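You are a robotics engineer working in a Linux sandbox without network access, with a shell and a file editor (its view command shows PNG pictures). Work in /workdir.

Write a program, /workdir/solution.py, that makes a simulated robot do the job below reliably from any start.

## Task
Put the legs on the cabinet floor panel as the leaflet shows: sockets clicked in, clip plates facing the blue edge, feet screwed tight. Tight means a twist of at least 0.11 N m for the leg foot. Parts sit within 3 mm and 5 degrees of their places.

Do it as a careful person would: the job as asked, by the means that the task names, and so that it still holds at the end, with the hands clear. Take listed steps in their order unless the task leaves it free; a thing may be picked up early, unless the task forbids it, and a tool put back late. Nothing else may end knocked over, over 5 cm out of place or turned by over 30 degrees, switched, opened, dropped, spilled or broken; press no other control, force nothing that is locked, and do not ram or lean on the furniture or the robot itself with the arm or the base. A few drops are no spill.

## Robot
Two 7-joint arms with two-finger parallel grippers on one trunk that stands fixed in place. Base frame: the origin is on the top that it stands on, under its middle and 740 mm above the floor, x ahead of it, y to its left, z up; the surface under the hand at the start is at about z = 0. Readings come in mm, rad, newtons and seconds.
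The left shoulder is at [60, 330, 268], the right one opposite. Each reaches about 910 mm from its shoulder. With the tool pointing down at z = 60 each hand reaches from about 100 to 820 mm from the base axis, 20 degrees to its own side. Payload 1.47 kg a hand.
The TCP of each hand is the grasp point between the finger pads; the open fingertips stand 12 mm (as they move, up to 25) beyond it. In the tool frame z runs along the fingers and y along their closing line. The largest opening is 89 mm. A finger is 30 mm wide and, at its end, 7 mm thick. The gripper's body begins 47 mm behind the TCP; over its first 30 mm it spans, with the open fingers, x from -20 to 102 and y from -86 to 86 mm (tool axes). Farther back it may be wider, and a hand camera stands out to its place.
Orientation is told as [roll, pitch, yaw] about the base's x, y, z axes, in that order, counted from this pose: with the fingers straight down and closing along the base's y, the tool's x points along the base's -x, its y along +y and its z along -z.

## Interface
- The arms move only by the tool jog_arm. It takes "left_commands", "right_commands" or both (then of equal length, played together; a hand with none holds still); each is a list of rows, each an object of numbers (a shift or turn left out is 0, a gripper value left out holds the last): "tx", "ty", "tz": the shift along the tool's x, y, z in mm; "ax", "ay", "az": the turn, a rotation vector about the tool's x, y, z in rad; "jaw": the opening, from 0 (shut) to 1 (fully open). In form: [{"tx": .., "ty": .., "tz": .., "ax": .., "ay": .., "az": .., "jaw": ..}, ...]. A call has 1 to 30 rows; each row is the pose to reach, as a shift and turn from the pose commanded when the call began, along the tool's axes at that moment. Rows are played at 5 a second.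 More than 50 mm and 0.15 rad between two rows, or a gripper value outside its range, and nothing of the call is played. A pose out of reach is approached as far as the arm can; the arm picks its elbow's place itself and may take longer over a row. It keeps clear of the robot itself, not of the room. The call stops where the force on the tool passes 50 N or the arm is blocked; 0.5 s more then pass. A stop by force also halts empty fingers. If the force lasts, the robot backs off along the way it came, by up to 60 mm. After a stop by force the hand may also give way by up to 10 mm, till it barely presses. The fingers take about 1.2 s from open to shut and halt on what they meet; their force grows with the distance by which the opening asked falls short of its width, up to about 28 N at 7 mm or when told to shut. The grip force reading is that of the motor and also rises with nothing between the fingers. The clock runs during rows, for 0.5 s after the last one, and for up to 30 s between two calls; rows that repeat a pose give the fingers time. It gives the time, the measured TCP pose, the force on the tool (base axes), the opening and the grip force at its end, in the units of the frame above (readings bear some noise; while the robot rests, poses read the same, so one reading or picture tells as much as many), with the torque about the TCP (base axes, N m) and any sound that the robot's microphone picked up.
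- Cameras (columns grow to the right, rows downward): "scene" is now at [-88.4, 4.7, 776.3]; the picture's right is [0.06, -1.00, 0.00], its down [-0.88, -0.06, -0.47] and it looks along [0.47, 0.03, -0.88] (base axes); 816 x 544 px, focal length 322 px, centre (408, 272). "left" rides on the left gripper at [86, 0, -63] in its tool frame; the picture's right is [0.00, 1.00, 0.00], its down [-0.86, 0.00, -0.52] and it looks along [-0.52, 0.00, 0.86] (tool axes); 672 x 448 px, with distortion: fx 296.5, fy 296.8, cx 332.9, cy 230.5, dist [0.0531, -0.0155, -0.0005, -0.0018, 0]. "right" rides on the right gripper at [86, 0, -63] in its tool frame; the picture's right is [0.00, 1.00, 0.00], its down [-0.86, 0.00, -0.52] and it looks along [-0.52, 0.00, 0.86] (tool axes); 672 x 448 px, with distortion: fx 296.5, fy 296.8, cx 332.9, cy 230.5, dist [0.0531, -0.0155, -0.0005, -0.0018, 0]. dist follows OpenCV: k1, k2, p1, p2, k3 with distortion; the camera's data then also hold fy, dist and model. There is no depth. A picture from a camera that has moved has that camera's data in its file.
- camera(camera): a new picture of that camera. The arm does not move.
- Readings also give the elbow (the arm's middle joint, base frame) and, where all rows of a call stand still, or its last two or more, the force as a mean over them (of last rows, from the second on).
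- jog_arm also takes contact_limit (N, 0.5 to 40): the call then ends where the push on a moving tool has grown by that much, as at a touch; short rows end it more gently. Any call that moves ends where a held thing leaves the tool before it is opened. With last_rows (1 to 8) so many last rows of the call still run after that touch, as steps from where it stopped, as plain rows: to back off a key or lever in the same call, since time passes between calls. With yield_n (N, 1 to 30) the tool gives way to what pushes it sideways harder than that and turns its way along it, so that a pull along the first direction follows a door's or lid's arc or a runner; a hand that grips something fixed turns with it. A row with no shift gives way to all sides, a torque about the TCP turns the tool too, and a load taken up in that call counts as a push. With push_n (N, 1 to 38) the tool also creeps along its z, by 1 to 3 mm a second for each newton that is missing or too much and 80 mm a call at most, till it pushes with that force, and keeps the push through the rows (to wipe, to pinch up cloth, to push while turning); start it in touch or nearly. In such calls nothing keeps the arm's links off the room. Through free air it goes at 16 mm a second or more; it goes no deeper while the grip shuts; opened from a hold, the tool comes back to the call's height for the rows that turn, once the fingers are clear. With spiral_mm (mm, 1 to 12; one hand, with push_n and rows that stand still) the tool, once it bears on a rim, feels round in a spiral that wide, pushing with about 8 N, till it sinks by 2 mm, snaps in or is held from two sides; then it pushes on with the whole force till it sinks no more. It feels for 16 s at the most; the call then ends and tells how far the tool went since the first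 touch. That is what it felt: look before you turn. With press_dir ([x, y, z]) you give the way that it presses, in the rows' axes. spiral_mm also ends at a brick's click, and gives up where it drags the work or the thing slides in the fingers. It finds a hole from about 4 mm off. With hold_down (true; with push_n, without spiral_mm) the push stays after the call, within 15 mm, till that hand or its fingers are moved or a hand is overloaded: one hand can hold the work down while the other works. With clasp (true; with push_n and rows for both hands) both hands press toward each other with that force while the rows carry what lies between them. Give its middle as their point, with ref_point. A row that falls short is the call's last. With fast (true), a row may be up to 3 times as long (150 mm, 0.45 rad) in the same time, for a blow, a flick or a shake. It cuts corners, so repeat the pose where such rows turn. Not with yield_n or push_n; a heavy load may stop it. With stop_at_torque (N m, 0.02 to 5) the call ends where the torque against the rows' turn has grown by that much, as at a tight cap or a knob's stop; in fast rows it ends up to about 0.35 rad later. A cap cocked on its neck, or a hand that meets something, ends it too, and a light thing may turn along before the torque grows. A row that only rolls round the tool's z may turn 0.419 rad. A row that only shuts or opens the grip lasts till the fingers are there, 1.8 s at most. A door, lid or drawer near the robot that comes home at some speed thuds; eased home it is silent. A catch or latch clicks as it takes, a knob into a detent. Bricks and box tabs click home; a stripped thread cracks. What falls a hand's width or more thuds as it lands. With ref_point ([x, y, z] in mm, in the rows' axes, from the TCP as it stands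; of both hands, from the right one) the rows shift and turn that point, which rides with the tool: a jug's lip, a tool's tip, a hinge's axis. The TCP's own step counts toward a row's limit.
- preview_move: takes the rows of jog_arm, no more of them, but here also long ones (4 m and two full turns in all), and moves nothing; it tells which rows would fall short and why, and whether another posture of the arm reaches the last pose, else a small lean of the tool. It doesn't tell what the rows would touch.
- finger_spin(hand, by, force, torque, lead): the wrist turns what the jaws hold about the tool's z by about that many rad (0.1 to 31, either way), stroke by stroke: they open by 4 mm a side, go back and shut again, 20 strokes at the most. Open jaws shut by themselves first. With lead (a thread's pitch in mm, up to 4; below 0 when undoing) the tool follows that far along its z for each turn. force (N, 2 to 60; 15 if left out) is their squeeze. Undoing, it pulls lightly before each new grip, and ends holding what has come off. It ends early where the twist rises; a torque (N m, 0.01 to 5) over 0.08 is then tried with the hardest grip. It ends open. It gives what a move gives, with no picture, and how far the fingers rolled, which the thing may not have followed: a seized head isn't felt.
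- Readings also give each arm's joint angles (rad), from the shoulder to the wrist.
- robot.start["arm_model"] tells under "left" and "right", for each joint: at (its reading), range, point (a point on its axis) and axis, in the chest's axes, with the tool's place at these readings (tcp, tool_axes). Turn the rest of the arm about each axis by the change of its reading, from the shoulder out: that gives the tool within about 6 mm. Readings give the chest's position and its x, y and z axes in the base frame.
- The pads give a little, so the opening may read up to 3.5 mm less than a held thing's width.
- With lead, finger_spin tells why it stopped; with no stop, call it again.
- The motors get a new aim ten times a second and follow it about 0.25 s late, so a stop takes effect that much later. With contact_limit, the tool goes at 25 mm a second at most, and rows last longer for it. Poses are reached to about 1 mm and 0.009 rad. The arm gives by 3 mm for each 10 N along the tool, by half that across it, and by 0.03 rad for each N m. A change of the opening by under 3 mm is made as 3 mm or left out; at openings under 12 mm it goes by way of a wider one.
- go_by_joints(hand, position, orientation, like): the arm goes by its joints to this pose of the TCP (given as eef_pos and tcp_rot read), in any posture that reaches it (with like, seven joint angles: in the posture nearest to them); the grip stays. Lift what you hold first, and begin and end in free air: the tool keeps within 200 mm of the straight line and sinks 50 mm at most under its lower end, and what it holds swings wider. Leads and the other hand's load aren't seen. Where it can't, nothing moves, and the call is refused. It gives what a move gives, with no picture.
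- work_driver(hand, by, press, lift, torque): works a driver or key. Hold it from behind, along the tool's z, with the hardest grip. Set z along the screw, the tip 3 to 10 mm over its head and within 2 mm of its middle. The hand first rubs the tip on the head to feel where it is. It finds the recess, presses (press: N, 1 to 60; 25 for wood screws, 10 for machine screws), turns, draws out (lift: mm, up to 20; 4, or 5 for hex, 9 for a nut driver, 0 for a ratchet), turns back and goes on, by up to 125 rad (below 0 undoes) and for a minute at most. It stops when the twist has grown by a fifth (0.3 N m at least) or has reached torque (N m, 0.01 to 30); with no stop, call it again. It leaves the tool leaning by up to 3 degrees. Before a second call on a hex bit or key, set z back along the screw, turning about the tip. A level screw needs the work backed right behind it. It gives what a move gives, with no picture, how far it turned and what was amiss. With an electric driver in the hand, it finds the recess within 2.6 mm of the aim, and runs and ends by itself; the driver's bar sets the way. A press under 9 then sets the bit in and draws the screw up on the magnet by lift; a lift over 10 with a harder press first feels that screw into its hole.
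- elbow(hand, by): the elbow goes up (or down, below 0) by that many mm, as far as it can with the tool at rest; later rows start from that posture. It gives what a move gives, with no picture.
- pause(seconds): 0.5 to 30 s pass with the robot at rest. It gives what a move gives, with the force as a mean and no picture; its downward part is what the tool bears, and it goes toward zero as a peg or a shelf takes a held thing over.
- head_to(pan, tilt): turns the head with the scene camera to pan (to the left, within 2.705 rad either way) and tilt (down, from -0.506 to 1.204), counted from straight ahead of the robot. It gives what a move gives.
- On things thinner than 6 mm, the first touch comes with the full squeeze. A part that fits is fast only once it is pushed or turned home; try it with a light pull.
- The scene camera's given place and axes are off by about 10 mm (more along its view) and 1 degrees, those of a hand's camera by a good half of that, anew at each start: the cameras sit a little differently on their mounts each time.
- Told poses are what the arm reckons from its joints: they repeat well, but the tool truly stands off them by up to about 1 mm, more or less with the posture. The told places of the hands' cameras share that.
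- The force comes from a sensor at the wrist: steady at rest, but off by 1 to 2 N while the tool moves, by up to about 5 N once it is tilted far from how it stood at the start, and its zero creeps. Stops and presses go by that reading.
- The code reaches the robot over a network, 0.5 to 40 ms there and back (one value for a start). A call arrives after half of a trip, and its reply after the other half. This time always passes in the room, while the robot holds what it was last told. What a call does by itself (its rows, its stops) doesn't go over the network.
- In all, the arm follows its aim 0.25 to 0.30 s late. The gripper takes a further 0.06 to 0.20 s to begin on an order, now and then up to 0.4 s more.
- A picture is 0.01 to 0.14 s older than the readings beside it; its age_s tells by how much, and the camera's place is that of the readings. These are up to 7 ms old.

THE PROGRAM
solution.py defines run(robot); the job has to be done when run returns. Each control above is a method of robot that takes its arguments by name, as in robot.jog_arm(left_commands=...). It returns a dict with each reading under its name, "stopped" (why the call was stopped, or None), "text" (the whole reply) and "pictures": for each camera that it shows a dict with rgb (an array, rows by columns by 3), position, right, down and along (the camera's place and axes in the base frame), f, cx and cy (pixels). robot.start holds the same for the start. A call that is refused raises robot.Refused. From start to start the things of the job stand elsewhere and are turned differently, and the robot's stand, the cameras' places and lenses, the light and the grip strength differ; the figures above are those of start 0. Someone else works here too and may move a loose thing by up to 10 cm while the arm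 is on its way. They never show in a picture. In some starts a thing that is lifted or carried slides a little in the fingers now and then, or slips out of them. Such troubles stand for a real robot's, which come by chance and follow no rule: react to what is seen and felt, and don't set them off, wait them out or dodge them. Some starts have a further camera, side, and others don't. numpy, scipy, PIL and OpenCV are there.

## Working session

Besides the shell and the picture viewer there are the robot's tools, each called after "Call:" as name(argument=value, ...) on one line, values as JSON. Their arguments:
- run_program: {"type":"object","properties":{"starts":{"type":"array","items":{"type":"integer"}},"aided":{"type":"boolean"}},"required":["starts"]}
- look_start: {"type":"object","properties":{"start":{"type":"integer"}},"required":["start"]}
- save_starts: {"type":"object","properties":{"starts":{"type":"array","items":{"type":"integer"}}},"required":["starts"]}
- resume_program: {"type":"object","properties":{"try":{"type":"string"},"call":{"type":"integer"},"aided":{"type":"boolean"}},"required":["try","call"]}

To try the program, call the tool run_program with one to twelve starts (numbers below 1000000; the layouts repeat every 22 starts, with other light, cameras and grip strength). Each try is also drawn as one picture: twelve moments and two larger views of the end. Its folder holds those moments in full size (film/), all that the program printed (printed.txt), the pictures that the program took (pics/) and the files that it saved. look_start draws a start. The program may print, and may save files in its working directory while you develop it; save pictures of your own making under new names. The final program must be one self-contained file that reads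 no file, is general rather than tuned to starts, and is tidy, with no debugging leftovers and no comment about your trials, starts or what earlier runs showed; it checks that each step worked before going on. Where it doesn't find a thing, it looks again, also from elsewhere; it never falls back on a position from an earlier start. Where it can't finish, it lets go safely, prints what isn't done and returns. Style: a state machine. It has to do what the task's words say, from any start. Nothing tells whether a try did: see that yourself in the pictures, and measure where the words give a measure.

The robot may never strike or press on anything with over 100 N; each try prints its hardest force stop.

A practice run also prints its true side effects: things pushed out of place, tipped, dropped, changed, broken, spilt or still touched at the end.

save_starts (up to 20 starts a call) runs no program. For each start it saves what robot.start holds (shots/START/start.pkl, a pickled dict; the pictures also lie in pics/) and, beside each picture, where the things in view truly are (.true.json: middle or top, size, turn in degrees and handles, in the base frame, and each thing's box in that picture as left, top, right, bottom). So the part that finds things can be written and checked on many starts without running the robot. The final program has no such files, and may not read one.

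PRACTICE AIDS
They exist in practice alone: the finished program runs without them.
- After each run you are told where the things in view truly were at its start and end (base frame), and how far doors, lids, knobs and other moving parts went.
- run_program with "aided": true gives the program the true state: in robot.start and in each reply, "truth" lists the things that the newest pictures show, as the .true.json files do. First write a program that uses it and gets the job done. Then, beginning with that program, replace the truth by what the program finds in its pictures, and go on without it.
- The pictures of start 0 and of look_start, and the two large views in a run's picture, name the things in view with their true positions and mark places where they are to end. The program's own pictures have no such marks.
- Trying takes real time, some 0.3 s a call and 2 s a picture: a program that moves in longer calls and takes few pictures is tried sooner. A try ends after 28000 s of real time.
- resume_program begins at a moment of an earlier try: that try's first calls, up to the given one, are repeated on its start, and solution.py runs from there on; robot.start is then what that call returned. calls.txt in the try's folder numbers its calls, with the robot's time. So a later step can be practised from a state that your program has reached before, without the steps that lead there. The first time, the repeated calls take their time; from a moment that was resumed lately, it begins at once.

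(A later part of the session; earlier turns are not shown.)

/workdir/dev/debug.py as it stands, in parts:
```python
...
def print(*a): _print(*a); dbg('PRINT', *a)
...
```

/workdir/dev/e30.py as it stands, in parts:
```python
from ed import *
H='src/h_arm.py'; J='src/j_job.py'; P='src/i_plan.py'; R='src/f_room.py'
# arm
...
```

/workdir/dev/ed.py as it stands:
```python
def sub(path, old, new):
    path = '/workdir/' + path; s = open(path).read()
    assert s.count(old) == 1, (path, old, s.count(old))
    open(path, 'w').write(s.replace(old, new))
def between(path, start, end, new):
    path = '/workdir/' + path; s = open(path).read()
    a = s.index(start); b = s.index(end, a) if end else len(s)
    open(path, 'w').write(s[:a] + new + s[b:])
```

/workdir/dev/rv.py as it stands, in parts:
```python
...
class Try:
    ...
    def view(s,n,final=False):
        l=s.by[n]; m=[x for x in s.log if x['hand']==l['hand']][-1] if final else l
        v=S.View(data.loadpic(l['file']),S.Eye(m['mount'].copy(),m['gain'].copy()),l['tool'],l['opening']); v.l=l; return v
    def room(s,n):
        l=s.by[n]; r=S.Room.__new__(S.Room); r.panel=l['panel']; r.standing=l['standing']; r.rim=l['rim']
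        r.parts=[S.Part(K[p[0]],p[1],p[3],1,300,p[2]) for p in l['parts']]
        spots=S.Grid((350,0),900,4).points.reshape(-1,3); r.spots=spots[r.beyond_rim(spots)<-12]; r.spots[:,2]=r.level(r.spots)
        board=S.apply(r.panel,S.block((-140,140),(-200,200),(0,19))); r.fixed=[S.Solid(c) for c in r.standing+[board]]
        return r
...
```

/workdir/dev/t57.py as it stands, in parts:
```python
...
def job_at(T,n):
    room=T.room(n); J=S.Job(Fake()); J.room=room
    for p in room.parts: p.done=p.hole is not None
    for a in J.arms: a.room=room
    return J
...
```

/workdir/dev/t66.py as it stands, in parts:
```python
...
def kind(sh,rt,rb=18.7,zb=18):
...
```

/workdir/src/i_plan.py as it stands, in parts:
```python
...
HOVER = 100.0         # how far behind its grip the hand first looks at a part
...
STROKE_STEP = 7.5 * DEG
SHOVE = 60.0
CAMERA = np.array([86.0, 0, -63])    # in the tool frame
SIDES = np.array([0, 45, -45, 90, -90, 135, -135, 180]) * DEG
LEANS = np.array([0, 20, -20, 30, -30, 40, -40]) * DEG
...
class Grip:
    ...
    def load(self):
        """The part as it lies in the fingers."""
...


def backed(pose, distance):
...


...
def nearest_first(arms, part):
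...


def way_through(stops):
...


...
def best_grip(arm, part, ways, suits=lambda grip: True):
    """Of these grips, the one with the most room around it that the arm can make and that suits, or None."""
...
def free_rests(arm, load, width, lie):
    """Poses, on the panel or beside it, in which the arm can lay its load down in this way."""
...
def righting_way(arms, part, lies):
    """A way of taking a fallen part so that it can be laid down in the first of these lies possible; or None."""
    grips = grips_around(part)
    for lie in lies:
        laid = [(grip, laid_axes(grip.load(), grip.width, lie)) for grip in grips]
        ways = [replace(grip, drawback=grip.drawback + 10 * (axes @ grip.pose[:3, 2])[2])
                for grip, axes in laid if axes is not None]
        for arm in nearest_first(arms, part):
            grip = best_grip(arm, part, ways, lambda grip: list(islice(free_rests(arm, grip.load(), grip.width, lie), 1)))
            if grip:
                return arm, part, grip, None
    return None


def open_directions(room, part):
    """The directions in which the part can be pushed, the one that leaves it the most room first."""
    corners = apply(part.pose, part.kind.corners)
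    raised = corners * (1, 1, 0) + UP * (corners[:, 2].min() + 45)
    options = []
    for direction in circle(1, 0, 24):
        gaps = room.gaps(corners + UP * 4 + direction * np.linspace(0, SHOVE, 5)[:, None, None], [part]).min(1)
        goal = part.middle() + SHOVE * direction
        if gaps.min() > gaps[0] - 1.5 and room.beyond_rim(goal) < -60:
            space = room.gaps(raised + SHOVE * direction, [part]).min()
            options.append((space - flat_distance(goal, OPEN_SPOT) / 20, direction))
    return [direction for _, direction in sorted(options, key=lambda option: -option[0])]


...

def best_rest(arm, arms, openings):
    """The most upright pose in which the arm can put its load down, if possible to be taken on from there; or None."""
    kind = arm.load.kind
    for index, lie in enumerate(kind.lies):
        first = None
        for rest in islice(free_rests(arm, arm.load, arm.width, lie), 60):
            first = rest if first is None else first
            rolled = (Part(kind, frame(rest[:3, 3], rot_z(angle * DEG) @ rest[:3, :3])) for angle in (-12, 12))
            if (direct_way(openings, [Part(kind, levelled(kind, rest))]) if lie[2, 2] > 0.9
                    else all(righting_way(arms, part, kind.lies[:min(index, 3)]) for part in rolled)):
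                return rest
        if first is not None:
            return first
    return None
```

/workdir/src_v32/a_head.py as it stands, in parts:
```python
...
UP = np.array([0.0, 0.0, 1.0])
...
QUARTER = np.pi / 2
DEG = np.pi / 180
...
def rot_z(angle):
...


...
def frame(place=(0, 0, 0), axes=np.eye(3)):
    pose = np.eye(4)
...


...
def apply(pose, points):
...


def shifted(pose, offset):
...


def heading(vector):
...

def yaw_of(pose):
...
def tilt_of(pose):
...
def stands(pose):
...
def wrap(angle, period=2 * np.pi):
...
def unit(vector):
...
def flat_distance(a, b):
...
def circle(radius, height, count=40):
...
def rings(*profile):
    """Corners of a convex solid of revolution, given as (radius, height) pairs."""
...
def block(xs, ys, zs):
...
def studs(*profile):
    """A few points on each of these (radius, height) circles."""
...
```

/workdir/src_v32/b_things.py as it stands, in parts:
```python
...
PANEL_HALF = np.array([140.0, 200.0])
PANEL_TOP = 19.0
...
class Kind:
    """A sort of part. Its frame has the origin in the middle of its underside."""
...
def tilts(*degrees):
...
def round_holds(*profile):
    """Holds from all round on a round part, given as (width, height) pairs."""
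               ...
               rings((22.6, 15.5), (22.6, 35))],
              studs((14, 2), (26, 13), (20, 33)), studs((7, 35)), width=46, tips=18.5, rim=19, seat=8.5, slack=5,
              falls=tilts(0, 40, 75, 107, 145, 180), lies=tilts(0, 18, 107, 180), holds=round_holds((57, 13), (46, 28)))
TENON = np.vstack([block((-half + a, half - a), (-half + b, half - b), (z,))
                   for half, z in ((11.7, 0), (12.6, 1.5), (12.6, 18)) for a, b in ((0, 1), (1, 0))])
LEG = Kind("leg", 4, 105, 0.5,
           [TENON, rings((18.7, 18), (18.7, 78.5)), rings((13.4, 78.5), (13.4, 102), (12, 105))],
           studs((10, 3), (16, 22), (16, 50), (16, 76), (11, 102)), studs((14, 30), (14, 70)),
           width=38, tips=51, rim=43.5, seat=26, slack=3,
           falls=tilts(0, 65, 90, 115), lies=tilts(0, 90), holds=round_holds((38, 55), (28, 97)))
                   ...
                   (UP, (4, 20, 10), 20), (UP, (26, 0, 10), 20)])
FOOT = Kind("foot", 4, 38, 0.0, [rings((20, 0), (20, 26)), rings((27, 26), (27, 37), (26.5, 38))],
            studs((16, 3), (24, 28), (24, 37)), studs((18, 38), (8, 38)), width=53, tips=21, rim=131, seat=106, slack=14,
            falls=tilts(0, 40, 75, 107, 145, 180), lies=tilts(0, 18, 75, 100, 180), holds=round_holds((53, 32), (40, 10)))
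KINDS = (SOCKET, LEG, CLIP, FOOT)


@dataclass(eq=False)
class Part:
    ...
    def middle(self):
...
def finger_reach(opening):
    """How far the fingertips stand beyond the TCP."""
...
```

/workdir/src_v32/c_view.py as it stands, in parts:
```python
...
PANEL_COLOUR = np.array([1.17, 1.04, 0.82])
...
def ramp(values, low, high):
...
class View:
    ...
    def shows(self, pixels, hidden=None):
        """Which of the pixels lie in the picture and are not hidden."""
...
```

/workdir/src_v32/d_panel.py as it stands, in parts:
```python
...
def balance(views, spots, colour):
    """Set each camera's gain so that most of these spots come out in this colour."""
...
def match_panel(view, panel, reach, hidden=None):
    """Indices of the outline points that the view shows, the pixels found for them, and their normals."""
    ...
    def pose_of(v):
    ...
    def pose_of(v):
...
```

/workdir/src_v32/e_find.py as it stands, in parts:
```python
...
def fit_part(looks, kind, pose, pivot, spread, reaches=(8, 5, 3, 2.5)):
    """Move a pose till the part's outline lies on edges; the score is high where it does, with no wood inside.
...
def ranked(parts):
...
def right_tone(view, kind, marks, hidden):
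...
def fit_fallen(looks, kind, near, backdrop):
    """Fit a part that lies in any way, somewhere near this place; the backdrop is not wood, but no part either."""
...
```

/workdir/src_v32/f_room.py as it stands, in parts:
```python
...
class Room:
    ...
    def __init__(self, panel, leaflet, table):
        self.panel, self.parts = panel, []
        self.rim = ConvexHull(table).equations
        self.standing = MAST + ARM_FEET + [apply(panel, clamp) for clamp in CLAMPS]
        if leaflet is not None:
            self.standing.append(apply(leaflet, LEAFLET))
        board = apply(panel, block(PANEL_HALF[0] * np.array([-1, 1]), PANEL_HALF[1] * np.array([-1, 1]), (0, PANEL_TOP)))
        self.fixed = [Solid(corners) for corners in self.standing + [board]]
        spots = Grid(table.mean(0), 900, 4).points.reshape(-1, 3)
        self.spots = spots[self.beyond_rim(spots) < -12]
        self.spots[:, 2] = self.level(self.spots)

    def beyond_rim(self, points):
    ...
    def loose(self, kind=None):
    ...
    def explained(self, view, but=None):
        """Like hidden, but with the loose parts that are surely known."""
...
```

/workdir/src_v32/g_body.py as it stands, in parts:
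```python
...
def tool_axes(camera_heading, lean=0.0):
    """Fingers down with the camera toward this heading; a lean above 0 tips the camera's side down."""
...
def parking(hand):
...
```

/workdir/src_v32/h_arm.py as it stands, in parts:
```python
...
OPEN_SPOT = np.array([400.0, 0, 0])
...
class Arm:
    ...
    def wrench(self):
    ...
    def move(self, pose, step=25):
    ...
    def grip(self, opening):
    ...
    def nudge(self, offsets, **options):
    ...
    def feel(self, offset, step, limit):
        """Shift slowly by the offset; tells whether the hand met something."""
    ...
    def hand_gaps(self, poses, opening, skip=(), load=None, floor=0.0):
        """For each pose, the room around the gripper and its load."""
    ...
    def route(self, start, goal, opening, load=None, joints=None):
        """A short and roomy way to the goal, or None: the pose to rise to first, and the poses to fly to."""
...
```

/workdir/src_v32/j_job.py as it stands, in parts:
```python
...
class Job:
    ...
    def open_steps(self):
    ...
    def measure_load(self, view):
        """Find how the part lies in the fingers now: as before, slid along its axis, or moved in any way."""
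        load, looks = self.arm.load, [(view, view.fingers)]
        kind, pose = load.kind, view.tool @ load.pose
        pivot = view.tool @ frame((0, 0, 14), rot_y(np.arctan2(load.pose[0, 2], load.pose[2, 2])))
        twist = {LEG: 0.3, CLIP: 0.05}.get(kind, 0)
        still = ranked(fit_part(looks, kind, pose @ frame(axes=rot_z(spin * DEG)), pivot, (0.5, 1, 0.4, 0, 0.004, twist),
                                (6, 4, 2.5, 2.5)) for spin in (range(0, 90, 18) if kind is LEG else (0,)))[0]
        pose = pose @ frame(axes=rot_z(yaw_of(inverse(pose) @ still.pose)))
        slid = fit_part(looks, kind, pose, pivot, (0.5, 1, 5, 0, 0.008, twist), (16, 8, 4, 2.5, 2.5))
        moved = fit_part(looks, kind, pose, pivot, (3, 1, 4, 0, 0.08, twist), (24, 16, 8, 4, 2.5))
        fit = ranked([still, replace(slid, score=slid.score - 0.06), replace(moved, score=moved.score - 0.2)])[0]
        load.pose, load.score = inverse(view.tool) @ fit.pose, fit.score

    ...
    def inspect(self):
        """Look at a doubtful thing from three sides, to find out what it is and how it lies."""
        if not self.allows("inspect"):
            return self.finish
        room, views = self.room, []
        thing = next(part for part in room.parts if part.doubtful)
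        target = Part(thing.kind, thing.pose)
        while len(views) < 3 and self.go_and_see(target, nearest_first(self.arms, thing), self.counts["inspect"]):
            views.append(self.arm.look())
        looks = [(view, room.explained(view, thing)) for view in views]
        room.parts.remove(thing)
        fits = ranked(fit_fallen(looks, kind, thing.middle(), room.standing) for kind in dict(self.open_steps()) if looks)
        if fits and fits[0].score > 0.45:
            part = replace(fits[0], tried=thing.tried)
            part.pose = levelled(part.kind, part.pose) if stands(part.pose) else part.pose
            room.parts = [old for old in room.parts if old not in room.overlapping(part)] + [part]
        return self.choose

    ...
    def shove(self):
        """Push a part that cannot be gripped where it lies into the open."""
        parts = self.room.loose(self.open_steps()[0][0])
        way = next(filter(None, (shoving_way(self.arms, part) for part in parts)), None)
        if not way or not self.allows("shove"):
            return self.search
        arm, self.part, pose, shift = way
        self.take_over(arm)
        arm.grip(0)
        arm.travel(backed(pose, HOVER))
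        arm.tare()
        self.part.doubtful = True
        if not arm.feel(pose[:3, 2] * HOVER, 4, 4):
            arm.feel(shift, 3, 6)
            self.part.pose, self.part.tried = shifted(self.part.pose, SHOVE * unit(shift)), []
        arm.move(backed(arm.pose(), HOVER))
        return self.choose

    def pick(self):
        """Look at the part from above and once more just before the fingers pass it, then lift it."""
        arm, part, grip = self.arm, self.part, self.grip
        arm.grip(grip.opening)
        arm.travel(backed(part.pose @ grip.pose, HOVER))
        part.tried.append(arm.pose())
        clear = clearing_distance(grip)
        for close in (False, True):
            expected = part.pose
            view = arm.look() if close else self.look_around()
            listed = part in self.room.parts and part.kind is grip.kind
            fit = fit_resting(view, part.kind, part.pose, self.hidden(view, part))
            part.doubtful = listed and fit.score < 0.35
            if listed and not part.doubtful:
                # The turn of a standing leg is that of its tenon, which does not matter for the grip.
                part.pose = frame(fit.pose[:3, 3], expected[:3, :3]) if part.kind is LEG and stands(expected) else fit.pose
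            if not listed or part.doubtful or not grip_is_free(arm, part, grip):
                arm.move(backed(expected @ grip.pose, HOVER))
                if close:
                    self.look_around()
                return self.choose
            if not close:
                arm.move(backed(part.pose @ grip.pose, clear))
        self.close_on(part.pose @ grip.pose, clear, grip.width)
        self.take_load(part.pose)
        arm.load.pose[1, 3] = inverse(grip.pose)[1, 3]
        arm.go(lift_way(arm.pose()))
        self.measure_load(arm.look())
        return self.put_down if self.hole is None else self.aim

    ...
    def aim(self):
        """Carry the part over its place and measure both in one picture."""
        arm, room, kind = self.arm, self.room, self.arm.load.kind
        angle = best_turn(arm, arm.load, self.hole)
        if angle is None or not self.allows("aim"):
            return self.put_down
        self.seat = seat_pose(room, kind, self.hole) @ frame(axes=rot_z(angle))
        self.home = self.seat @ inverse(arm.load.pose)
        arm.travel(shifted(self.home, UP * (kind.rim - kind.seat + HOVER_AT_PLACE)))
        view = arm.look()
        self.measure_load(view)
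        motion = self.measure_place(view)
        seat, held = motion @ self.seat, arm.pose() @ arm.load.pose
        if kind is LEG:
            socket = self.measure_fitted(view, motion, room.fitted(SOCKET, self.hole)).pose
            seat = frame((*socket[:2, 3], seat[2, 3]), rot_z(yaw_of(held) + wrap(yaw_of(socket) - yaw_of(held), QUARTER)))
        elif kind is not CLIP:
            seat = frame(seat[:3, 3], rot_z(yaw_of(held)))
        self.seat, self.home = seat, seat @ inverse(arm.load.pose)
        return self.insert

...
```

```bash
cd /workdir/dev && python - <<'E'
from ed import *
sub('src/i_plan.py','SHOVE = 60.0\n','SHOVES = (40, 80, 130, 190, 260)\n')
between('src/i_plan.py','def open_directions','def best_rest','''def opening_shifts(room, part):
    """The shifts by which the part can be pushed, the one that leaves it the most room first."""
    corners = apply(part.pose, part.kind.corners)
    raised = corners * (1, 1, 0) + UP * (corners[:, 2].min() + 45)
    options = []
    for shift in np.vstack([circle(length, 0, 24) for length in SHOVES]) @ room.panel[:3, :3].T:
        gaps = room.gaps(corners + UP * 4 + np.linspace(0 * shift, shift, 9)[:, None], [part]).min(1)
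        goal = part.middle() + shift
        if gaps.min() > gaps[0] - 1.5 and room.beyond_rim(goal) < -60:
            space = room.gaps(raised + shift, [part]).min()
            options.append((space - (flat_distance(goal, OPEN_SPOT) + np.linalg.norm(shift)) / 30, shift))
    return [shift for _, shift in sorted(options, key=lambda option: -option[0])]


def shoving_way(arms, part):
    """A way of pushing a part into the open with shut fingers: arm, part, first pose and shift; or None."""
    corners = apply(part.pose, part.kind.corners)
    heights = [height for height in (corners[:, 2].min() + 6, PANEL_TOP + 3.5) if height < corners[:, 2].max() - 10]
    for shift in opening_shifts(arms[0].room, part):
        ahead = unit(shift)
        spot = (part.middle() - (((part.middle() - corners) @ ahead).max() + 20) * ahead)[:2]
        poses = [backed(frame((*spot, height + 15 * abs(np.sin(lean))), tool_axes(heading(ahead) + side, lean)),
                        finger_reach(0)) for lean in LEANS for height in heights for side in SIDES]
        for pose in compress(poses, arms[0].hand_gaps(poses, 0) > 2):
            end = shifted(pose, shift + RUN_UP * ahead)
            stops = [backed(pose, HOVER), pose, end, backed(end, HOVER)]
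            for arm in nearest_first(arms, part):
                if (arm.gaps(way_through(stops), 0, [part]).min() > 2
                        and all(arm.route(parking(arm.hand), stop, 0) for stop in stops[::3])):
                    return arm, part, pose, shift
    return None


''')
sub('src/i_plan.py','+ 20) * ahead)[:2]','+ 2 * RUN_UP) * ahead)[:2]')
sub('src/i_plan.py','SHOVES = (40, 80, 130, 190, 260)\n','SHOVES = (40, 80, 130, 190, 260)    # how far a part may be pushed\nRUN_UP = 10.0\n')
sub('src/j_job.py','''        if not arm.feel(pose[:3, 2] * HOVER, 4, 4):
            arm.feel(shift, 3, 6)
            self.part.pose, self.part.tried = shifted(self.part.pose, SHOVE * unit(shift)), []
''','''        if not arm.feel(pose[:3, 2] * (HOVER - 4), 4, 4):
            arm.feel(pose[:3, 2] * 4, 2, 2)
            arm.nudge([UP * (arm.wrench()[2] > 1) * 3])
            arm.feel(shift + RUN_UP * unit(shift), 4, 6)
            self.part.pose, self.part.tried = shifted(self.part.pose, (arm.pose() - pose)[:3, 3] * (1, 1, 0)), []
''')
E
cat > t75.py <<'E'
from t57 import *
import time
def show(J,p):
    t=time.time(); w=S.shoving_way(J.arms,p)
    print(p.kind.name,p.middle().round(),'shifts',[d[:2].round().tolist() for d in S.opening_shifts(J.room,p)[:6]],'%.1fs'%(time.time()-t))
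    if w:
        arm,_,pose,shift=w; print('  ',arm.hand,pose[:3,3].round(),'lean',round(180-S.tilt_of(pose)/S.DEG),'cam',round(S.yaw_of(pose)/S.DEG),shift.round())
        p.pose=S.shifted(p.pose,shift); r=S.righting_way(J.arms,p,p.kind.lies); print('   then',r and (r[0].hand,round(r[2].lean/S.DEG)))
        return r
for tag in ['029_start19','029_start33','032_start20']:
    T=Try(tag); J=job_at(T,T.log[-1]['n'])
    for p in J.room.loose():
        if not S.stands(p.pose):
            for k in range(3):
                if show(J,p): break
T=Try('029_start20'); ls=[T.by[n] for n in (478,482,486)]; J=job_at(T,478); room=J.room
th=[p for p in room.loose() if S.flat_distance(p.middle(),(70,-50))<50][0]; th.doubtful=True
looks=[(v,room.explained(v,th)) for v in (T.view(l['n']) for l in ls)]
f=S.fit_fallen(looks,S.LEG,th.middle(),room.standing); room.parts.remove(th); room.parts.append(f)
print(S.righting_way(J.arms,f,S.LEG.lies)); show(J,f)
E
python t75.py
```

```text
socket [ 74. -34.  27.] shifts [[77.0, 21.0], [77.0, -21.0], [69.0, 40.0], [80.0, -0.0], [69.0, -40.0], [57.0, 57.0]] 2.0s
   left [ 46. -74.  34.] lean 20 cam -45 [57. 57.  0.]
   then ('left', 40)
leg [ 94. 179.  19.] shifts [[-0.0, -40.0], [-0.0, -80.0], [-10.0, -39.0], [-21.0, -77.0], [-0.0, -130.0], [-57.0, -57.0]] 1.7s
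   left [103. 244.  51.] lean 30 cam -45 [ -0. -40.   0.]
   then ('left', 20)
leg [ 521. -103.   19.] shifts [[-0.0, -260.0], [-0.0, -40.0], [0.0, 40.0], [-0.0, -80.0], [0.0, 80.0], [0.0, 130.0]] 1.3s
   right [521. -30.  47.] lean 0 cam -90 [  -0. -260.    0.]
   then ('right', -40)
None
leg [ 54. -58.  18.] shifts [[77.0, 21.0], [28.0, -28.0], [77.0, -21.0], [69.0, -40.0], [20.0, -35.0], [10.0, -39.0]] 2.5s
   left [87.  5. 51.] lean 40 cam -15 [-21. -77.   0.]
   then ('right', 10)
```

```bash
cd /workdir/dev && python - <<'E'
from ed import *
between('src/j_job.py','''        if not arm.feel(pose[:3, 2] * (HOVER - 4), 4, 4):''','''        arm.move(backed(arm.pose(), HOVER))
        return self.choose

    def pick''','''        arm.feel(pose[:3, 2] * HOVER, 4, 4)
        if arm.pose()[2, 3] < pose[2, 3] + 6:
            arm.feel(shift + RUN_UP * unit(shift), 4, 6)
            pushed = flat_distance(arm.pose()[:3, 3], pose[:3, 3]) - RUN_UP
            self.part.pose, self.part.tried = shifted(self.part.pose, pushed * unit(shift)), []
''')
E
cd .. && ./build.sh && awk 'length>120 {print FILENAME": "FNR": "length}' src/*.py; cat build.sh; cat src/c_view.py src/d_panel.py src/e_find.py
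```

```text
2228 solution.py
src/b_things.py: 73: 121
src/b_things.py: 74: 122
src/d_panel.py: 42: 129
src/d_panel.py: 59: 125
src/d_panel.py: 83: 124
src/d_panel.py: 84: 122
src/d_panel.py: 89: 122
src/e_find.py: 124: 122
src/f_room.py: 56: 121
src/i_plan.py: 277: 122
src/j_job.py: 128: 121
src/j_job.py: 217: 122
src/j_job.py: 289: 123
src/j_job.py: 338: 122
#!/bin/sh
cd /workdir; cat src/*.py > solution.py; [ "$1" = final ] || cat dev/debug.py >> solution.py; python3 -m py_compile solution.py && wc -l solution.py
# ------------------------------------------------------------------------------------ pictures

@dataclass(eq=False)
class Eye:
    """What has been learnt about one hand camera."""
    mount: np.ndarray = field(default_factory=lambda: np.zeros(6))   # shift and turn from the told place
    gain: np.ndarray = field(default_factory=lambda: np.full(3, 1 / 150))   # brings the panel to PANEL_COLOUR


PANEL_COLOUR = np.array([1.17, 1.04, 0.82])
TABLE_COLOUR = np.array([0.78, 0.62, 0.48])


def ramp(values, low, high):
    return np.clip((values - low) / (high - low), 0, 1)


def sample(image, pixels, outside=0.0):
    return map_coordinates(image, [pixels[..., 1], pixels[..., 0]], order=1, cval=outside)


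def paint(mask, pixels, value=1):
    """Fill the convex hull of the pixels."""
    hull = cv2.convexHull(np.round(np.clip(pixels, -4000, 4000) * 16).astype(np.int32))
    cv2.fillConvexPoly(mask, hull, value, shift=4)


class View:
    """A picture of a hand camera with its geometry and its colour classes."""

    def __init__(self, picture, eye, tool, opening):
        self.rgb, self.eye, self.tool, self.opening = picture["rgb"], eye, tool, opening
        u, _, v = np.linalg.svd(np.array([picture["right"], picture["down"], picture["along"]]).T)
        self.told = frame(picture["position"], u @ v)
        self.focal = np.array([picture["f"], picture.get("fy", picture["f"])])
        self.middle = np.array([picture["cx"], picture["cy"]]) - 0.5
        self.lens = picture.get("dist", (0, 0, 0, 0, 0))
        self.refresh()

    def aim(self, mount):
        pose = self.told @ frame(mount[:3], turn(mount[3:6]))
        self.centre, self.axes = pose[:3, 3], pose[:3, :3]
        return self

    def refresh(self):
        """Take over the eye's present calibration."""
        self.aim(self.eye.mount)
        image = cv2.GaussianBlur(self.rgb.astype(np.float32), (0, 0), 0.6) * self.eye.gain.astype(np.float32)
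        self.bright = image.mean(2)
        self.warm = image[..., 0] - image[..., 2]
        self.wood = ramp(cv2.GaussianBlur(self.warm, (0, 0), 0.6) / np.maximum(self.bright, 0.34), 0.2, 0.28)
        weight = cv2.blur(self.wood, (81, 81)) + 0.03
        tone = self.bright * weight / (cv2.blur(self.wood * np.minimum(self.bright, 0.65), (81, 81)) + 0.03 * 0.55)
        self.light = (1 - self.wood) * ramp(tone, 0.6, 0.8)
        self.dark = (1 - self.wood) * (1 - ramp(tone, 0.8, 1.05))
        self.fingers = self.cover([apply(self.tool, piece) for piece in finger_pieces(self.opening)], 4)

    def distort(self, plane):
        k1, k2, p1, p2, k3 = self.lens
        x, y = plane[..., 0], plane[..., 1]
        rr = np.minimum(x * x + y * y, 2.6)
        scale = 1 + rr * (k1 + rr * (k2 + rr * k3))
        return np.stack([x * scale + 2 * p1 * x * y + p2 * (rr + 2 * x * x),
                         y * scale + p1 * (rr + 2 * y * y) + 2 * p2 * x * y], -1)

    def project(self, points):
        local = (points - self.centre) @ self.axes
        return self.distort(local[..., :2] / np.maximum(local[..., 2:], 1)) * self.focal + self.middle

    def on_level(self, pixels, height):
        """Where the rays of these pixels meet a level plane."""
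        bent = (pixels - self.middle) / self.focal
        plane = bent.copy()
        for _ in range(5):
            plane += bent - self.distort(plane)
        rays = np.concatenate([plane, np.ones_like(plane[..., :1])], -1) @ self.axes.T
        return self.centre + rays * (height - self.centre[2]) / np.minimum(rays[..., 2:], -1e-3)

    def cover(self, pieces, margin=0):
        """Mask of the pixels that these convex pieces cover."""
        mask = np.zeros(self.bright.shape, np.uint8)
        for piece in pieces:
            ahead = piece[(piece - self.centre) @ self.axes[:, 2] > 15]
            if len(ahead) > 2:
                paint(mask, self.project(ahead))
        return cv2.dilate(mask, np.ones((2 * margin + 1,) * 2, np.uint8)) if margin else mask

    def shows(self, pixels, hidden=None):
        """Which of the pixels lie in the picture and are not hidden."""
        rows, columns = self.bright.shape
        u, v = np.round(pixels[..., 0]).astype(int), np.round(pixels[..., 1]).astype(int)
        inside = (u >= 4) & (u < columns - 4) & (v >= 4) & (v < rows - 4)
        hidden = self.fingers if hidden is None else hidden
        return inside & (hidden[np.clip(v, 0, rows - 1), np.clip(u, 0, columns - 1)] == 0)

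    def colours(self, points):
        """The raw colours at those of the points that are shown."""
        pixels = self.project(points)
        u, v = np.round(pixels[self.shows(pixels)]).astype(int).T
        return self.rgb[v, u].astype(float)

    def find_edges(self, image, pixels, normals, reach):
        """For each pixel, the offset along its normal at which the image rises most, and that rise."""
        steps = np.arange(-reach - 1, reach + 1.01, 0.5)
        along = np.stack([-normals[:, 1], normals[:, 0]], 1)[:, None]
        line = pixels[:, None] + normals[:, None] * steps[:, None]
        profile = sum(sample(image, line + along * k) for k in (-1, 0, 1)) / 3
        rise, steps = profile[:, 4:] - profile[:, :-4], steps[2:-2]
        peak = (rise * (1 - 0.4 * (steps / reach) ** 2)).argmax(1)
        top = rise[np.arange(len(peak)), peak]
        weight = np.clip(rise - 0.7 * top[:, None], 0, None) * (np.abs(steps - steps[peak, None]) < 2.1)
        offsets = (weight * steps).sum(1) / np.maximum(weight.sum(1), 1e-9)
        return offsets, np.where((peak > 0) & (peak < len(steps) - 1), top, 0.0)


class Grid:
    """A square patch of the table top, cut into cells."""

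    def __init__(self, middle, half, cell):
        steps = np.arange(-half, half + cell / 2, cell)
        self.cell = cell
        self.points = np.stack(np.meshgrid(middle[0] + steps, middle[1] + steps, [0.0], indexing="ij"), -1)[:, :, 0]

    def read(self, view, image, height, hidden=None):
        """The image as it lies on a level plane, and where it is seen."""
        pixels = view.project(self.points + UP * height).astype(np.float32)
        return cv2.remap(image, pixels, None, cv2.INTER_LINEAR), view.shows(pixels, hidden).astype(np.float32)


# ----------------------------------------------------------------------------------- the panel

def balance(views, spots, colour):
    """Set each camera's gain so that most of these spots come out in this colour."""
    for eye in {view.eye for view in views}:
        colours = np.vstack([view.aim(eye.mount).colours(spots) for view in views if view.eye is eye])
        if len(colours) > 30:
            eye.gain = colour / np.median(colours + 0.5, 0)
    for view in views:
        view.refresh()


def search_panel(views):
    """Rough pose of the bright wooden rectangle in these views, and how well it stands out."""
    balance(views, block(np.arange(100, 450, 10), np.arange(-500, 501, 10), [0]), TABLE_COLOUR)
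    grid = Grid((350, 0), 500, 5)
    total, seen = 0, 1e-3
    for view in views:
        pale_wood = ramp(view.warm / np.maximum(view.bright, 0.34), 0.08, 0.2) * ramp(view.bright, 0.62, 0.88)
        value, shown = grid.read(view, pale_wood, PANEL_TOP)
        total, seen = total + value * shown, seen + shown
    shade = ((total - 0.45 * seen) / np.maximum(seen, 1)).astype(np.float32)
    offsets = Grid((0, 0), 290, 5).points
    best = (-1.0, None)
    for yaw in np.arange(-90, 90, 2) * DEG:
        beyond = (np.abs(offsets @ rot_z(yaw))[..., :2] - PANEL_HALF).max(-1)
        inside, around = beyond < 0, (beyond > 0) & (beyond < 40)
        score = cv2.filter2D(shade, -1, inside / inside.sum() - around / around.sum(), borderType=cv2.BORDER_CONSTANT)
        cell = np.unravel_index(score.argmax(), score.shape)
        if score[cell] > best[0]:
            best = (score[cell], frame(grid.points[cell], rot_z(yaw)))
    return best[1], best[0]


def panel_outline():
    """Points on the holes' rims and the panel's edges, their normals into the wood, and which are edges."""
    points = [circle(HOLE_RADIUS, PANEL_TOP, 32) + (*hole, 0) for hole in HOLES]
    normals = [circle(1, 0, 32)] * 4
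    long_side = np.linspace(-190, 190, 36)
    short_side = np.r_[np.linspace(-132, -36, 12), np.linspace(36, 132, 12)]
    for sign in (-1, 1):
        points += [block([sign * PANEL_HALF[0]], long_side, [PANEL_TOP]), block(short_side, [sign * PANEL_HALF[1]], [PANEL_TOP])]
        normals += [np.tile([-sign, 0, 0], (36, 1)), np.tile([0, -sign, 0], (24, 1))]
    points = np.vstack(points)
    return points, np.vstack(normals), np.arange(len(points)) >= 4 * 32


PANEL_POINTS, PANEL_NORMALS, PANEL_EDGE = panel_outline()


def match_panel(view, panel, reach, hidden=None):
    """Indices of the outline points that the view shows, the pixels found for them, and their normals."""
    points, inward = apply(panel, PANEL_POINTS), PANEL_NORMALS @ panel[:3, :3].T
    pixels = view.project(points)
    along = unit(view.project(points + np.cross(UP, inward)) - pixels)
    normals = np.stack([-along[:, 1], along[:, 0]], 1)
    normals *= np.sign(((view.project(points + inward) - pixels) * normals).sum(1))[:, None]
    side_face_seen = PANEL_EDGE & (((view.centre - points) * inward).sum(1) < -10)
    use = np.flatnonzero(view.shows(pixels, hidden) & ~side_face_seen & (np.linalg.norm(points - view.centre, axis=1) < 640))
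    offsets, rise = view.find_edges(view.bright, pixels[use], normals[use], reach)
    good = rise > 0.04
    return use[good], (pixels[use] + normals[use] * offsets[:, None])[good], normals[use][good]


def calibrate(views, panel):
    """Fit the panel's pose and the cameras' mounts to the panel's outline.

    Gives the panel's pose and the share of the outline points found that agree with the fit."""
    eyes = list(dict.fromkeys(view.eye for view in views))
    slots = [3 + 6 * eyes.index(view.eye) for view in views]
    values = np.concatenate([panel[:2, 3], [yaw_of(panel)]] + [eye.mount for eye in eyes])
    spread = np.tile([6, 6, 6, 0.012, 0.012, 0.012], len(eyes))

    def pose_of(v):
        return frame((v[0], v[1], 0), rot_z(v[2]))

    def misses(v, matches):
        points = apply(pose_of(v), PANEL_POINTS)
        return np.concatenate([((view.aim(v[slot:slot + 6]).project(points[use]) - found) * normals).sum(1)
                               for view, slot, (use, found, normals) in zip(views, slots, matches)] + [v[3:] / spread])

    for reach in (16, 10, 5, 3, 2.5):
        matches = [match_panel(view.aim(values[slot:slot + 6]), pose_of(values), reach) for view, slot in zip(views, slots)]
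        fit = least_squares(misses, values, args=(matches,), loss="cauchy", f_scale=reach / 6, x_scale="jac", max_nfev=10)
        values = fit.x
    for index, eye in enumerate(eyes):
        eye.mount = values[3 + 6 * index:9 + 6 * index]
    panel = pose_of(values)
    balance(views, apply(panel, block(np.linspace(-100, 100, 12), np.linspace(-100, 100, 12), [PANEL_TOP])), PANEL_COLOUR)
    return panel, np.mean(np.abs(fit.fun) < 1)


def refit_panel(view, panel, near, hidden):
    """The panel's pose as this one view shows it, true above all close to the given point."""
    spread, values = np.array([1.5, 1.5, 0.25, 0.003]), np.zeros(4)

    def pose_of(v):
        return frame(near + v[:3], rot_z(v[3])) @ frame(-near) @ panel

    def misses(v, use, found, normals):
        points = apply(pose_of(v), PANEL_POINTS[use])
        weight = 0.4 / np.hypot(1, np.linalg.norm(points - near, axis=1) / 90)
        return np.r_[((view.project(points) - found) * normals).sum(1) * weight, 0.3 * v / spread]

    for reach in (5, 2.5):
        values = least_squares(misses, values, args=match_panel(view, pose_of(values), reach, hidden),
                               loss="cauchy", f_scale=reach / 10, x_scale=spread, max_nfev=10).x
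    return pose_of(values)


def face_blue_edge(views, panel):
    """The panel's pose, turned if need be so that the blue edge, with FRONT printed along it, lies at -x."""
    ink = {}
    for sign in (-1, 1):
        strip = apply(panel, block(sign * np.arange(102, 132), np.arange(-40, 40), [PANEL_TOP]))
        shares = []
        for view in views:
            pixels = view.project(strip)
            if view.shows(pixels).mean() > 0.9:
                values = sample(view.bright, pixels[view.shows(pixels)])
                shares.append(np.mean(values < 0.7 * np.percentile(values, 80)))
        ink[sign] = np.median(shares) if shares else 0.0
    return panel if ink[-1] >= ink[1] else panel @ frame(axes=rot_z(np.pi))
# ------------------------------------------------------------------------------- finding parts

def outline(view, pieces, pose, hidden):
    """Points on the silhouette of these pieces, with their pixels and outward normals."""
    points, normals, hulls = [], [], []
    for piece in pieces:
        pixels = view.project(apply(pose, piece))
        order = cv2.convexHull(pixels.astype(np.float32), returnPoints=False)[:, 0]
        sides = np.roll(pixels[order], -1, 0) - pixels[order]
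        outward = unit(sides[:, ::-1] * (1, -1))
        hulls.append((outward, (outward * pixels[order]).sum(1)))
        lengths = np.r_[0, np.cumsum(np.linalg.norm(sides, axis=1))]
        at = np.interp(np.arange(1, lengths[-1], max(2.5, lengths[-1] / 150)), lengths, np.arange(len(lengths)))
        side, share = at.astype(int), (at % 1)[:, None]
        points.append(piece[order[side]] * (1 - share) + piece[np.roll(order, -1)[side]] * share)
        normals.append(outward[side])
    points, normals = np.vstack(points), np.vstack(normals)
    pixels = view.project(apply(pose, points))
    free = np.all([((pixels + normals * step) @ outward.T - levels).max(1) > 0
                   for outward, levels in hulls for step in (0.5, 2.5)], 0)
    shown = free & view.shows(pixels, hidden)
    return points[shown], pixels[shown], normals[shown], shown.sum() / max(free.sum(), 1)


def match_outline(view, hidden, kind, pose, reach):
    """Points of the outline, their normals, how far along those an edge was found and how sharp it is."""
    points, pixels, normals, shown = outline(view, kind.pieces, pose, hidden)
    offsets, rise = view.find_edges(view.warm + kind.darkness * view.bright, pixels, normals, reach)
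    return points, normals, (pixels * normals).sum(1) + offsets, rise, shown


def fit_part(looks, kind, pose, pivot, spread, reaches=(8, 5, 3, 2.5)):
    """Move a pose till the part's outline lies on edges; the score is high where it does, with no wood inside.

    A look is a view with the mask of what is hidden in it. The pose shifts and turns in the pivot
    frame; spread tells how far it may be off along each of the six freedoms."""
    spread, values, local = np.array(spread, float), np.zeros(6), inverse(pivot) @ pose

    def moved(v):
        return pivot @ frame(v[:3] * spread[:3], turn(v[3:] * spread[3:])) @ local

    def misses(v):
        at = moved(v)
        return np.concatenate([(view.project(apply(at, points)) * normals).sum(1) - found
                               for (view, _), (points, normals, found, _, _) in zip(looks, matches)])

    for reach in reaches:
        matches = [match_outline(view, hidden, kind, moved(values), reach) for view, hidden in looks]
        rise, shown = np.concatenate([match[3] for match in matches]), np.mean([match[4] for match in matches])
        if len(rise) < 12:
            return Part(kind, pose, 0.0, shown, np.inf)
        strength, miss = ramp(rise, 0.02, max(0.05, 0.6 * np.median(rise))), misses(values)
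        slopes = np.stack([(misses(values + 0.01 * step) - miss) / 0.01 for step in np.eye(6)], 1)
        change = np.zeros(6)
        for scale in reach * np.array([1, 0.5, 0.25, 0.2, 0.2]):
            weight = 0.5 * strength / (1 + ((miss + slopes @ change) / scale) ** 2)
            change = -np.linalg.solve((slopes.T * weight) @ slopes + np.eye(6), slopes.T @ (weight * miss) + values)
        values = values + change
    pose, agreement = moved(values), np.mean(strength * ramp(-np.abs(misses(values)), -1.6, -0.8))
    not_wood = np.mean([mean_at(view, 1 - view.wood, apply(pose, kind.inner), view.fingers) for view, _ in looks])
    return Part(kind, pose, agreement * not_wood * ramp(shown, 0.1, 0.25), shown,
                np.linalg.norm(pose[:3, 3] - looks[0][0].centre) / max(shown, 0.05))


def ranked(parts):
    return sorted(parts, key=lambda part: -part.score)


def mean_at(view, image, points, hidden):
    """The image's mean at these sets of points; it shrinks where few of a set are shown."""
    pixels = view.project(points)
    shown = view.shows(pixels, hidden)
    return (sample(image, pixels) * shown).sum(-1) / np.maximum(shown.sum(-1), 0.35 * shown.shape[-1])


def right_tone(view, kind, marks, hidden):
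    return ramp(mean_at(view, view.dark if kind.darkness > 0 else view.light, marks, hidden), 0.4, 0.8)


def likeness(view, kind, places, axes, hidden):
    """How well the colours agree with a part of this kind at each of these places."""
    not_wood = mean_at(view, 1 - view.wood, places[:, None] + kind.inner @ axes.T, hidden)
    return not_wood * right_tone(view, kind, places[:, None] + kind.marks @ axes.T, hidden)


def propose(view, kind, spots, hidden):
    """Poses, standing on some of these spots, at which the colours agree with the kind."""
    if kind is CLIP:
        spots = spots[mean_at(view, view.light, spots[:, None] + circle(22, 19, 12), hidden) > 0.4]
        spots = spots[mean_at(view, view.light, spots[:, None] + circle(5, 10, 5), hidden) < 0.4]
        yaws = np.arange(0, 360, 10) * DEG
    else:
        spots = spots[mean_at(view, 1 - view.wood, spots[:, None] + kind.inner[::7], hidden) > 0.6]
        yaws = [0.0]
    if not len(spots):
        return []
    scores = np.stack([likeness(view, kind, spots, rot_z(yaw), hidden) for yaw in yaws], 1)
    best, poses = scores.max(1), []
    while best.max() > (0.5 if kind is CLIP else 0.7) and len(poses) < 12:
        index = best.argmax()
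        near = np.linalg.norm(spots - spots[index], axis=1) < 18
        poses.append(frame(spots[near & (best > best[index] - 0.02)].mean(0), rot_z(yaws[scores[index].argmax()])))
        best[near] = 0
    return poses


def fit_resting(view, kind, pose, hidden):
    """Fit a part that rests on the table or the panel; a standing leg may lean on something."""
    looks, upright = [(view, hidden)], stands(pose)
    twist = 0 if upright and kind in (SOCKET, FOOT) else 0.3
    fit = fit_part(looks, kind, pose, frame(apply(pose, UP * kind.height / 2)), (8, 8, 0, 0, 0, twist))
    if kind is LEG and upright and fit.score < 0.6:
        leaning = fit_part(looks, kind, pose, pose, (8, 8, 0, 0.05, 0.05, twist))
        if leaning.score > fit.score + 0.15:
            at_grip = apply(leaning.pose, UP * (LEG.tips + 12))
            return replace(leaning, pose=frame((*at_grip[:2], pose[2, 3]), rot_z(yaw_of(leaning.pose))))
    return fit


def find_parts(view, spots, hidden):
    """The parts that this view shows standing on any of the spots."""
    guesses = [fit_resting(view, kind, pose, hidden) for kind in KINDS for pose in propose(view, kind, spots, hidden)]
    for part in guesses:
        part.score *= right_tone(view, part.kind, apply(part.pose, part.kind.marks), hidden) * ramp(part.shown, 0.2, 0.45)
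    parts, taken = [], np.zeros(hidden.shape, np.uint8)
    for part in ranked(guesses):
        cover = view.cover(part.pieces())
        if part.score > 0.5 and (cover & taken).sum() < 0.5 * cover.sum():
            parts.append(part)
            taken |= cover
    return parts


def square_yaw(view, pose, hidden):
    """The pose of a socket, turned so that its axes run along the sides of its square hole."""
    patch = block(np.arange(9, 17.1, 0.5), np.linspace(-9, 9, 13), (SOCKET.height,))
    pixels = view.project(np.stack([apply(pose, patch @ rot_z(yaw).T) for yaw in np.arange(360) * DEG]))
    shade = np.log(sample(view.bright, pixels) + 0.05).reshape(360, -1, 13)
    shown = view.shows(pixels, hidden).reshape(360, -1, 13)
    steps = (np.diff(shade, axis=1) * shown[:, 1:] * shown[:, :-1]).mean(2)
    score = (steps ** 2).sum(1).reshape(4, 90).sum(0)
    near = score.argmax() + np.arange(-10, 11)
    weight = np.clip(score[near % 90] - 0.85 * score.max(), 0, None) + 1e-9
    return pose @ frame(axes=rot_z(weight @ near / weight.sum() * DEG))


def find_lumps(looks, spots):
    """Places among the spots on which all the looks that show them agree that something lies."""
    points, votes, seen = spots + UP * 15, 0, 0
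    for view, hidden in looks:
        pixels = view.project(points)
        shown = view.shows(pixels, hidden) & (np.linalg.norm(points - view.centre, axis=1) < 1.9 * view.centre[2])
        votes, seen = votes + shown * (1 - sample(view.wood, pixels)), seen + shown
    filled, lumps = spots[(votes > 0.8 * seen) & (seen > 1)][:3000], []
    while len(filled):
        apart = np.linalg.norm(filled[:, None, :2] - filled[:, :2], axis=-1)
        core = apart[(apart < 25).sum(1).argmax()]
        if (core < 25).sum() < 22:
            break
        lump = filled[core < 25].mean(0)
        for _ in range(3):
            lump = filled[np.linalg.norm(filled - lump, axis=1) < 55].mean(0)
        lumps.append(lump)
        filled = filled[(np.linalg.norm(filled - lump, axis=1) > 55) & (core > 25)]
    return lumps


def fit_fallen(looks, kind, near, backdrop):
    """Fit a part that lies in any way, somewhere near this place; the backdrop is not wood, but no part either."""
    discount = 0.15 if kind is CLIP else 0.6
    images = [(view, np.where(hidden, 0.7, 1 - view.wood - discount * view.light * view.cover(backdrop, 6)))
              for view, hidden in looks]
    images = [(view, cv2.GaussianBlur(image, (0, 0), 3)) for view, image in images]
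    spots = block(np.arange(-42, 43, 7), np.arange(-42, 43, 7), (0, PANEL_TOP / 2, PANEL_TOP)) + (*near[:2], 0)

    def guess(axes):
        pose = kind.resting(axes, np.zeros(3))
        points = spots[:, None] + apply(pose, kind.corners[::len(kind.corners) // 40])
        scores = np.mean([sample(image, view.project(points), 0.7).mean(-1) for view, image in images], 0)
        return Part(kind, shifted(pose, spots[scores.argmax()]), scores.max())

    def fit(part, reaches, spin=0):
        pose = part.pose @ frame(axes=rot_z(spin * DEG))
        return fit_part(looks, kind, pose, frame(part.middle()), (10, 10, 8, 0.2, 0.2, 0.2), reaches)

    rough = []
    for lie in kind.falls:
        yaws = np.arange(0, 360 if kind is CLIP or abs(lie[2, 2]) < 0.99 else 1, 20) * DEG
        rough += [fit(part, (14, 8, 5)) for part in ranked(guess(rot_z(yaw) @ lie) for yaw in yaws)[:10]]
    return ranked(fit(part, (8, 5, 3, 2.5), spin) for part in ranked(rough)[:4]
                  for spin in ((0, 30, 60) if kind is LEG else (0,)))[0]
```

```bash
cd /workdir/dev && python - <<'E'
from ed import *
sub('src/b_things.py','''FOOT = Kind("foot", 4, 38, 0.0, [rings((20, 0), (20, 26)), rings((27, 26), (27, 37), (26.5, 38))],
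            studs((16, 3), (24, 28), (24, 37)), studs((18, 38), (8, 38)), width=53, tips=21, rim=131, seat=106, slack=14,
            falls=tilts(0, 40, 75, 107, 145, 180), lies=tilts(0, 18, 75, 100, 180), holds=round_holds((53, 32), (40, 10)))
''','''FOOT = Kind("foot", 4, 38, 0.0,
            [rings((20, 0), (20, 26)), rings((27, 26), (27, 37), (26.5, 38))],
            studs((16, 3), (24, 28), (24, 37)), studs((18, 38), (8, 38)),
            width=53, tips=21, rim=131, seat=106, slack=14,
            falls=tilts(0, 40, 75, 107, 145, 180), lies=tilts(0, 18, 75, 100, 180),
            holds=round_holds((53, 32), (40, 10)))
''')
sub('src/b_things.py','''              studs((14, 2), (26, 13), (20, 33)), studs((7, 35)), width=46, tips=18.5, rim=19, seat=8.5, slack=5,
              falls=tilts(0, 40, 75, 107, 145, 180), lies=tilts(0, 18, 107, 180), holds=round_holds((57, 13), (46, 28)))
''','''              studs((14, 2), (26, 13), (20, 33)), studs((7, 35)),
              width=46, tips=18.5, rim=19, seat=8.5, slack=5,
              falls=tilts(0, 40, 75, 107, 145, 180), lies=tilts(0, 18, 107, 180),
              holds=round_holds((57, 13), (46, 28)))
''')
sub('src/d_panel.py','''        points += [block([sign * PANEL_HALF[0]], long_side, [PANEL_TOP]), block(short_side, [sign * PANEL_HALF[1]], [PANEL_TOP])]
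''','''        x, y = sign * PANEL_HALF
        points += [block([x], long_side, [PANEL_TOP]), block(short_side, [y], [PANEL_TOP])]
''')
sub('src/d_panel.py','''    use = np.flatnonzero(view.shows(pixels, hidden) & ~side_face_seen & (np.linalg.norm(points - view.centre, axis=1) < 640))
''','''    near = np.linalg.norm(points - view.centre, axis=1) < 640
    use = np.flatnonzero(view.shows(pixels, hidden) & near & ~side_face_seen)
''')
sub('src/d_panel.py','''        matches = [match_panel(view.aim(values[slot:slot + 6]), pose_of(values), reach) for view, slot in zip(views, slots)]
        fit = least_squares(misses, values, args=(matches,), loss="cauchy", f_scale=reach / 6, x_scale="jac", max_nfev=10)
''','''        matches = [match_panel(view.aim(values[slot:slot + 6]), pose_of(values), reach)
                   for view, slot in zip(views, slots)]
        fit = least_squares(misses, values, args=(matches,), loss="cauchy", f_scale=reach / 6, x_scale="jac",
                            max_nfev=10)
''')
sub('src/d_panel.py','''    panel = pose_of(values)
    balance(views, apply(panel, block(np.linspace(-100, 100, 12), np.linspace(-100, 100, 12), [PANEL_TOP])), PANEL_COLOUR)
''','''    panel, middle = pose_of(values), np.linspace(-100, 100, 12)
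    balance(views, apply(panel, block(middle, middle, [PANEL_TOP])), PANEL_COLOUR)
''')
sub('src/e_find.py','''        part.score *= right_tone(view, part.kind, apply(part.pose, part.kind.marks), hidden) * ramp(part.shown, 0.2, 0.45)
''','''        tone = right_tone(view, part.kind, apply(part.pose, part.kind.marks), hidden)
        part.score *= tone * ramp(part.shown, 0.2, 0.45)
''')
sub('src/f_room.py','''        board = apply(panel, block(PANEL_HALF[0] * np.array([-1, 1]), PANEL_HALF[1] * np.array([-1, 1]), (0, PANEL_TOP)))
''','''        board = apply(panel, block(*np.outer(PANEL_HALF, (-1, 1)), (0, PANEL_TOP)))
''')
sub('src/i_plan.py','''            grip = best_grip(arm, part, ways, lambda grip: list(islice(free_rests(arm, grip.load(), grip.width, lie), 1)))
''','''            grip = best_grip(arm, part, ways,
                             lambda grip: next(free_rests(arm, grip.load(), grip.width, lie), None) is not None)
''')
sub('src/j_job.py','''        still = ranked(fit_part(looks, kind, pose @ frame(axes=rot_z(spin * DEG)), pivot, (0.5, 1, 0.4, 0, 0.004, twist),
                                (6, 4, 2.5, 2.5)) for spin in (range(0, 90, 18) if kind is LEG else (0,)))[0]
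''','''        spun = [pose @ frame(axes=rot_z(spin * DEG)) for spin in (range(0, 90, 18) if kind is LEG else (0,))]
        still = ranked(fit_part(looks, kind, guess, pivot, (0.5, 1, 0.4, 0, 0.004, twist), (6, 4, 2.5, 2.5))
                       for guess in spun)[0]
''')
sub('src/j_job.py','''        fits = ranked(fit_fallen(looks, kind, thing.middle(), room.standing) for kind in dict(self.open_steps()) if looks)
''','''        kinds = dict(self.open_steps()) if looks else ()
        fits = ranked(fit_fallen(looks, kind, thing.middle(), room.standing) for kind in kinds)
''')
sub('src/j_job.py','''                part.pose = frame(fit.pose[:3, 3], expected[:3, :3]) if part.kind is LEG and stands(expected) else fit.pose
''','''                standing_leg = part.kind is LEG and stands(expected)
                part.pose = frame(fit.pose[:3, 3], expected[:3, :3]) if standing_leg else fit.pose
''')
sub('src/j_job.py','''            seat = frame((*socket[:2, 3], seat[2, 3]), rot_z(yaw_of(held) + wrap(yaw_of(socket) - yaw_of(held), QUARTER)))
''','''            square = yaw_of(held) + wrap(yaw_of(socket) - yaw_of(held), QUARTER)
            seat = frame((*socket[:2, 3], seat[2, 3]), rot_z(square))
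''')
E
cd .. && ./build.sh && awk 'length>120 {print FILENAME": "FNR": "length}' src/*.py
```

```text
2243 solution.py
```

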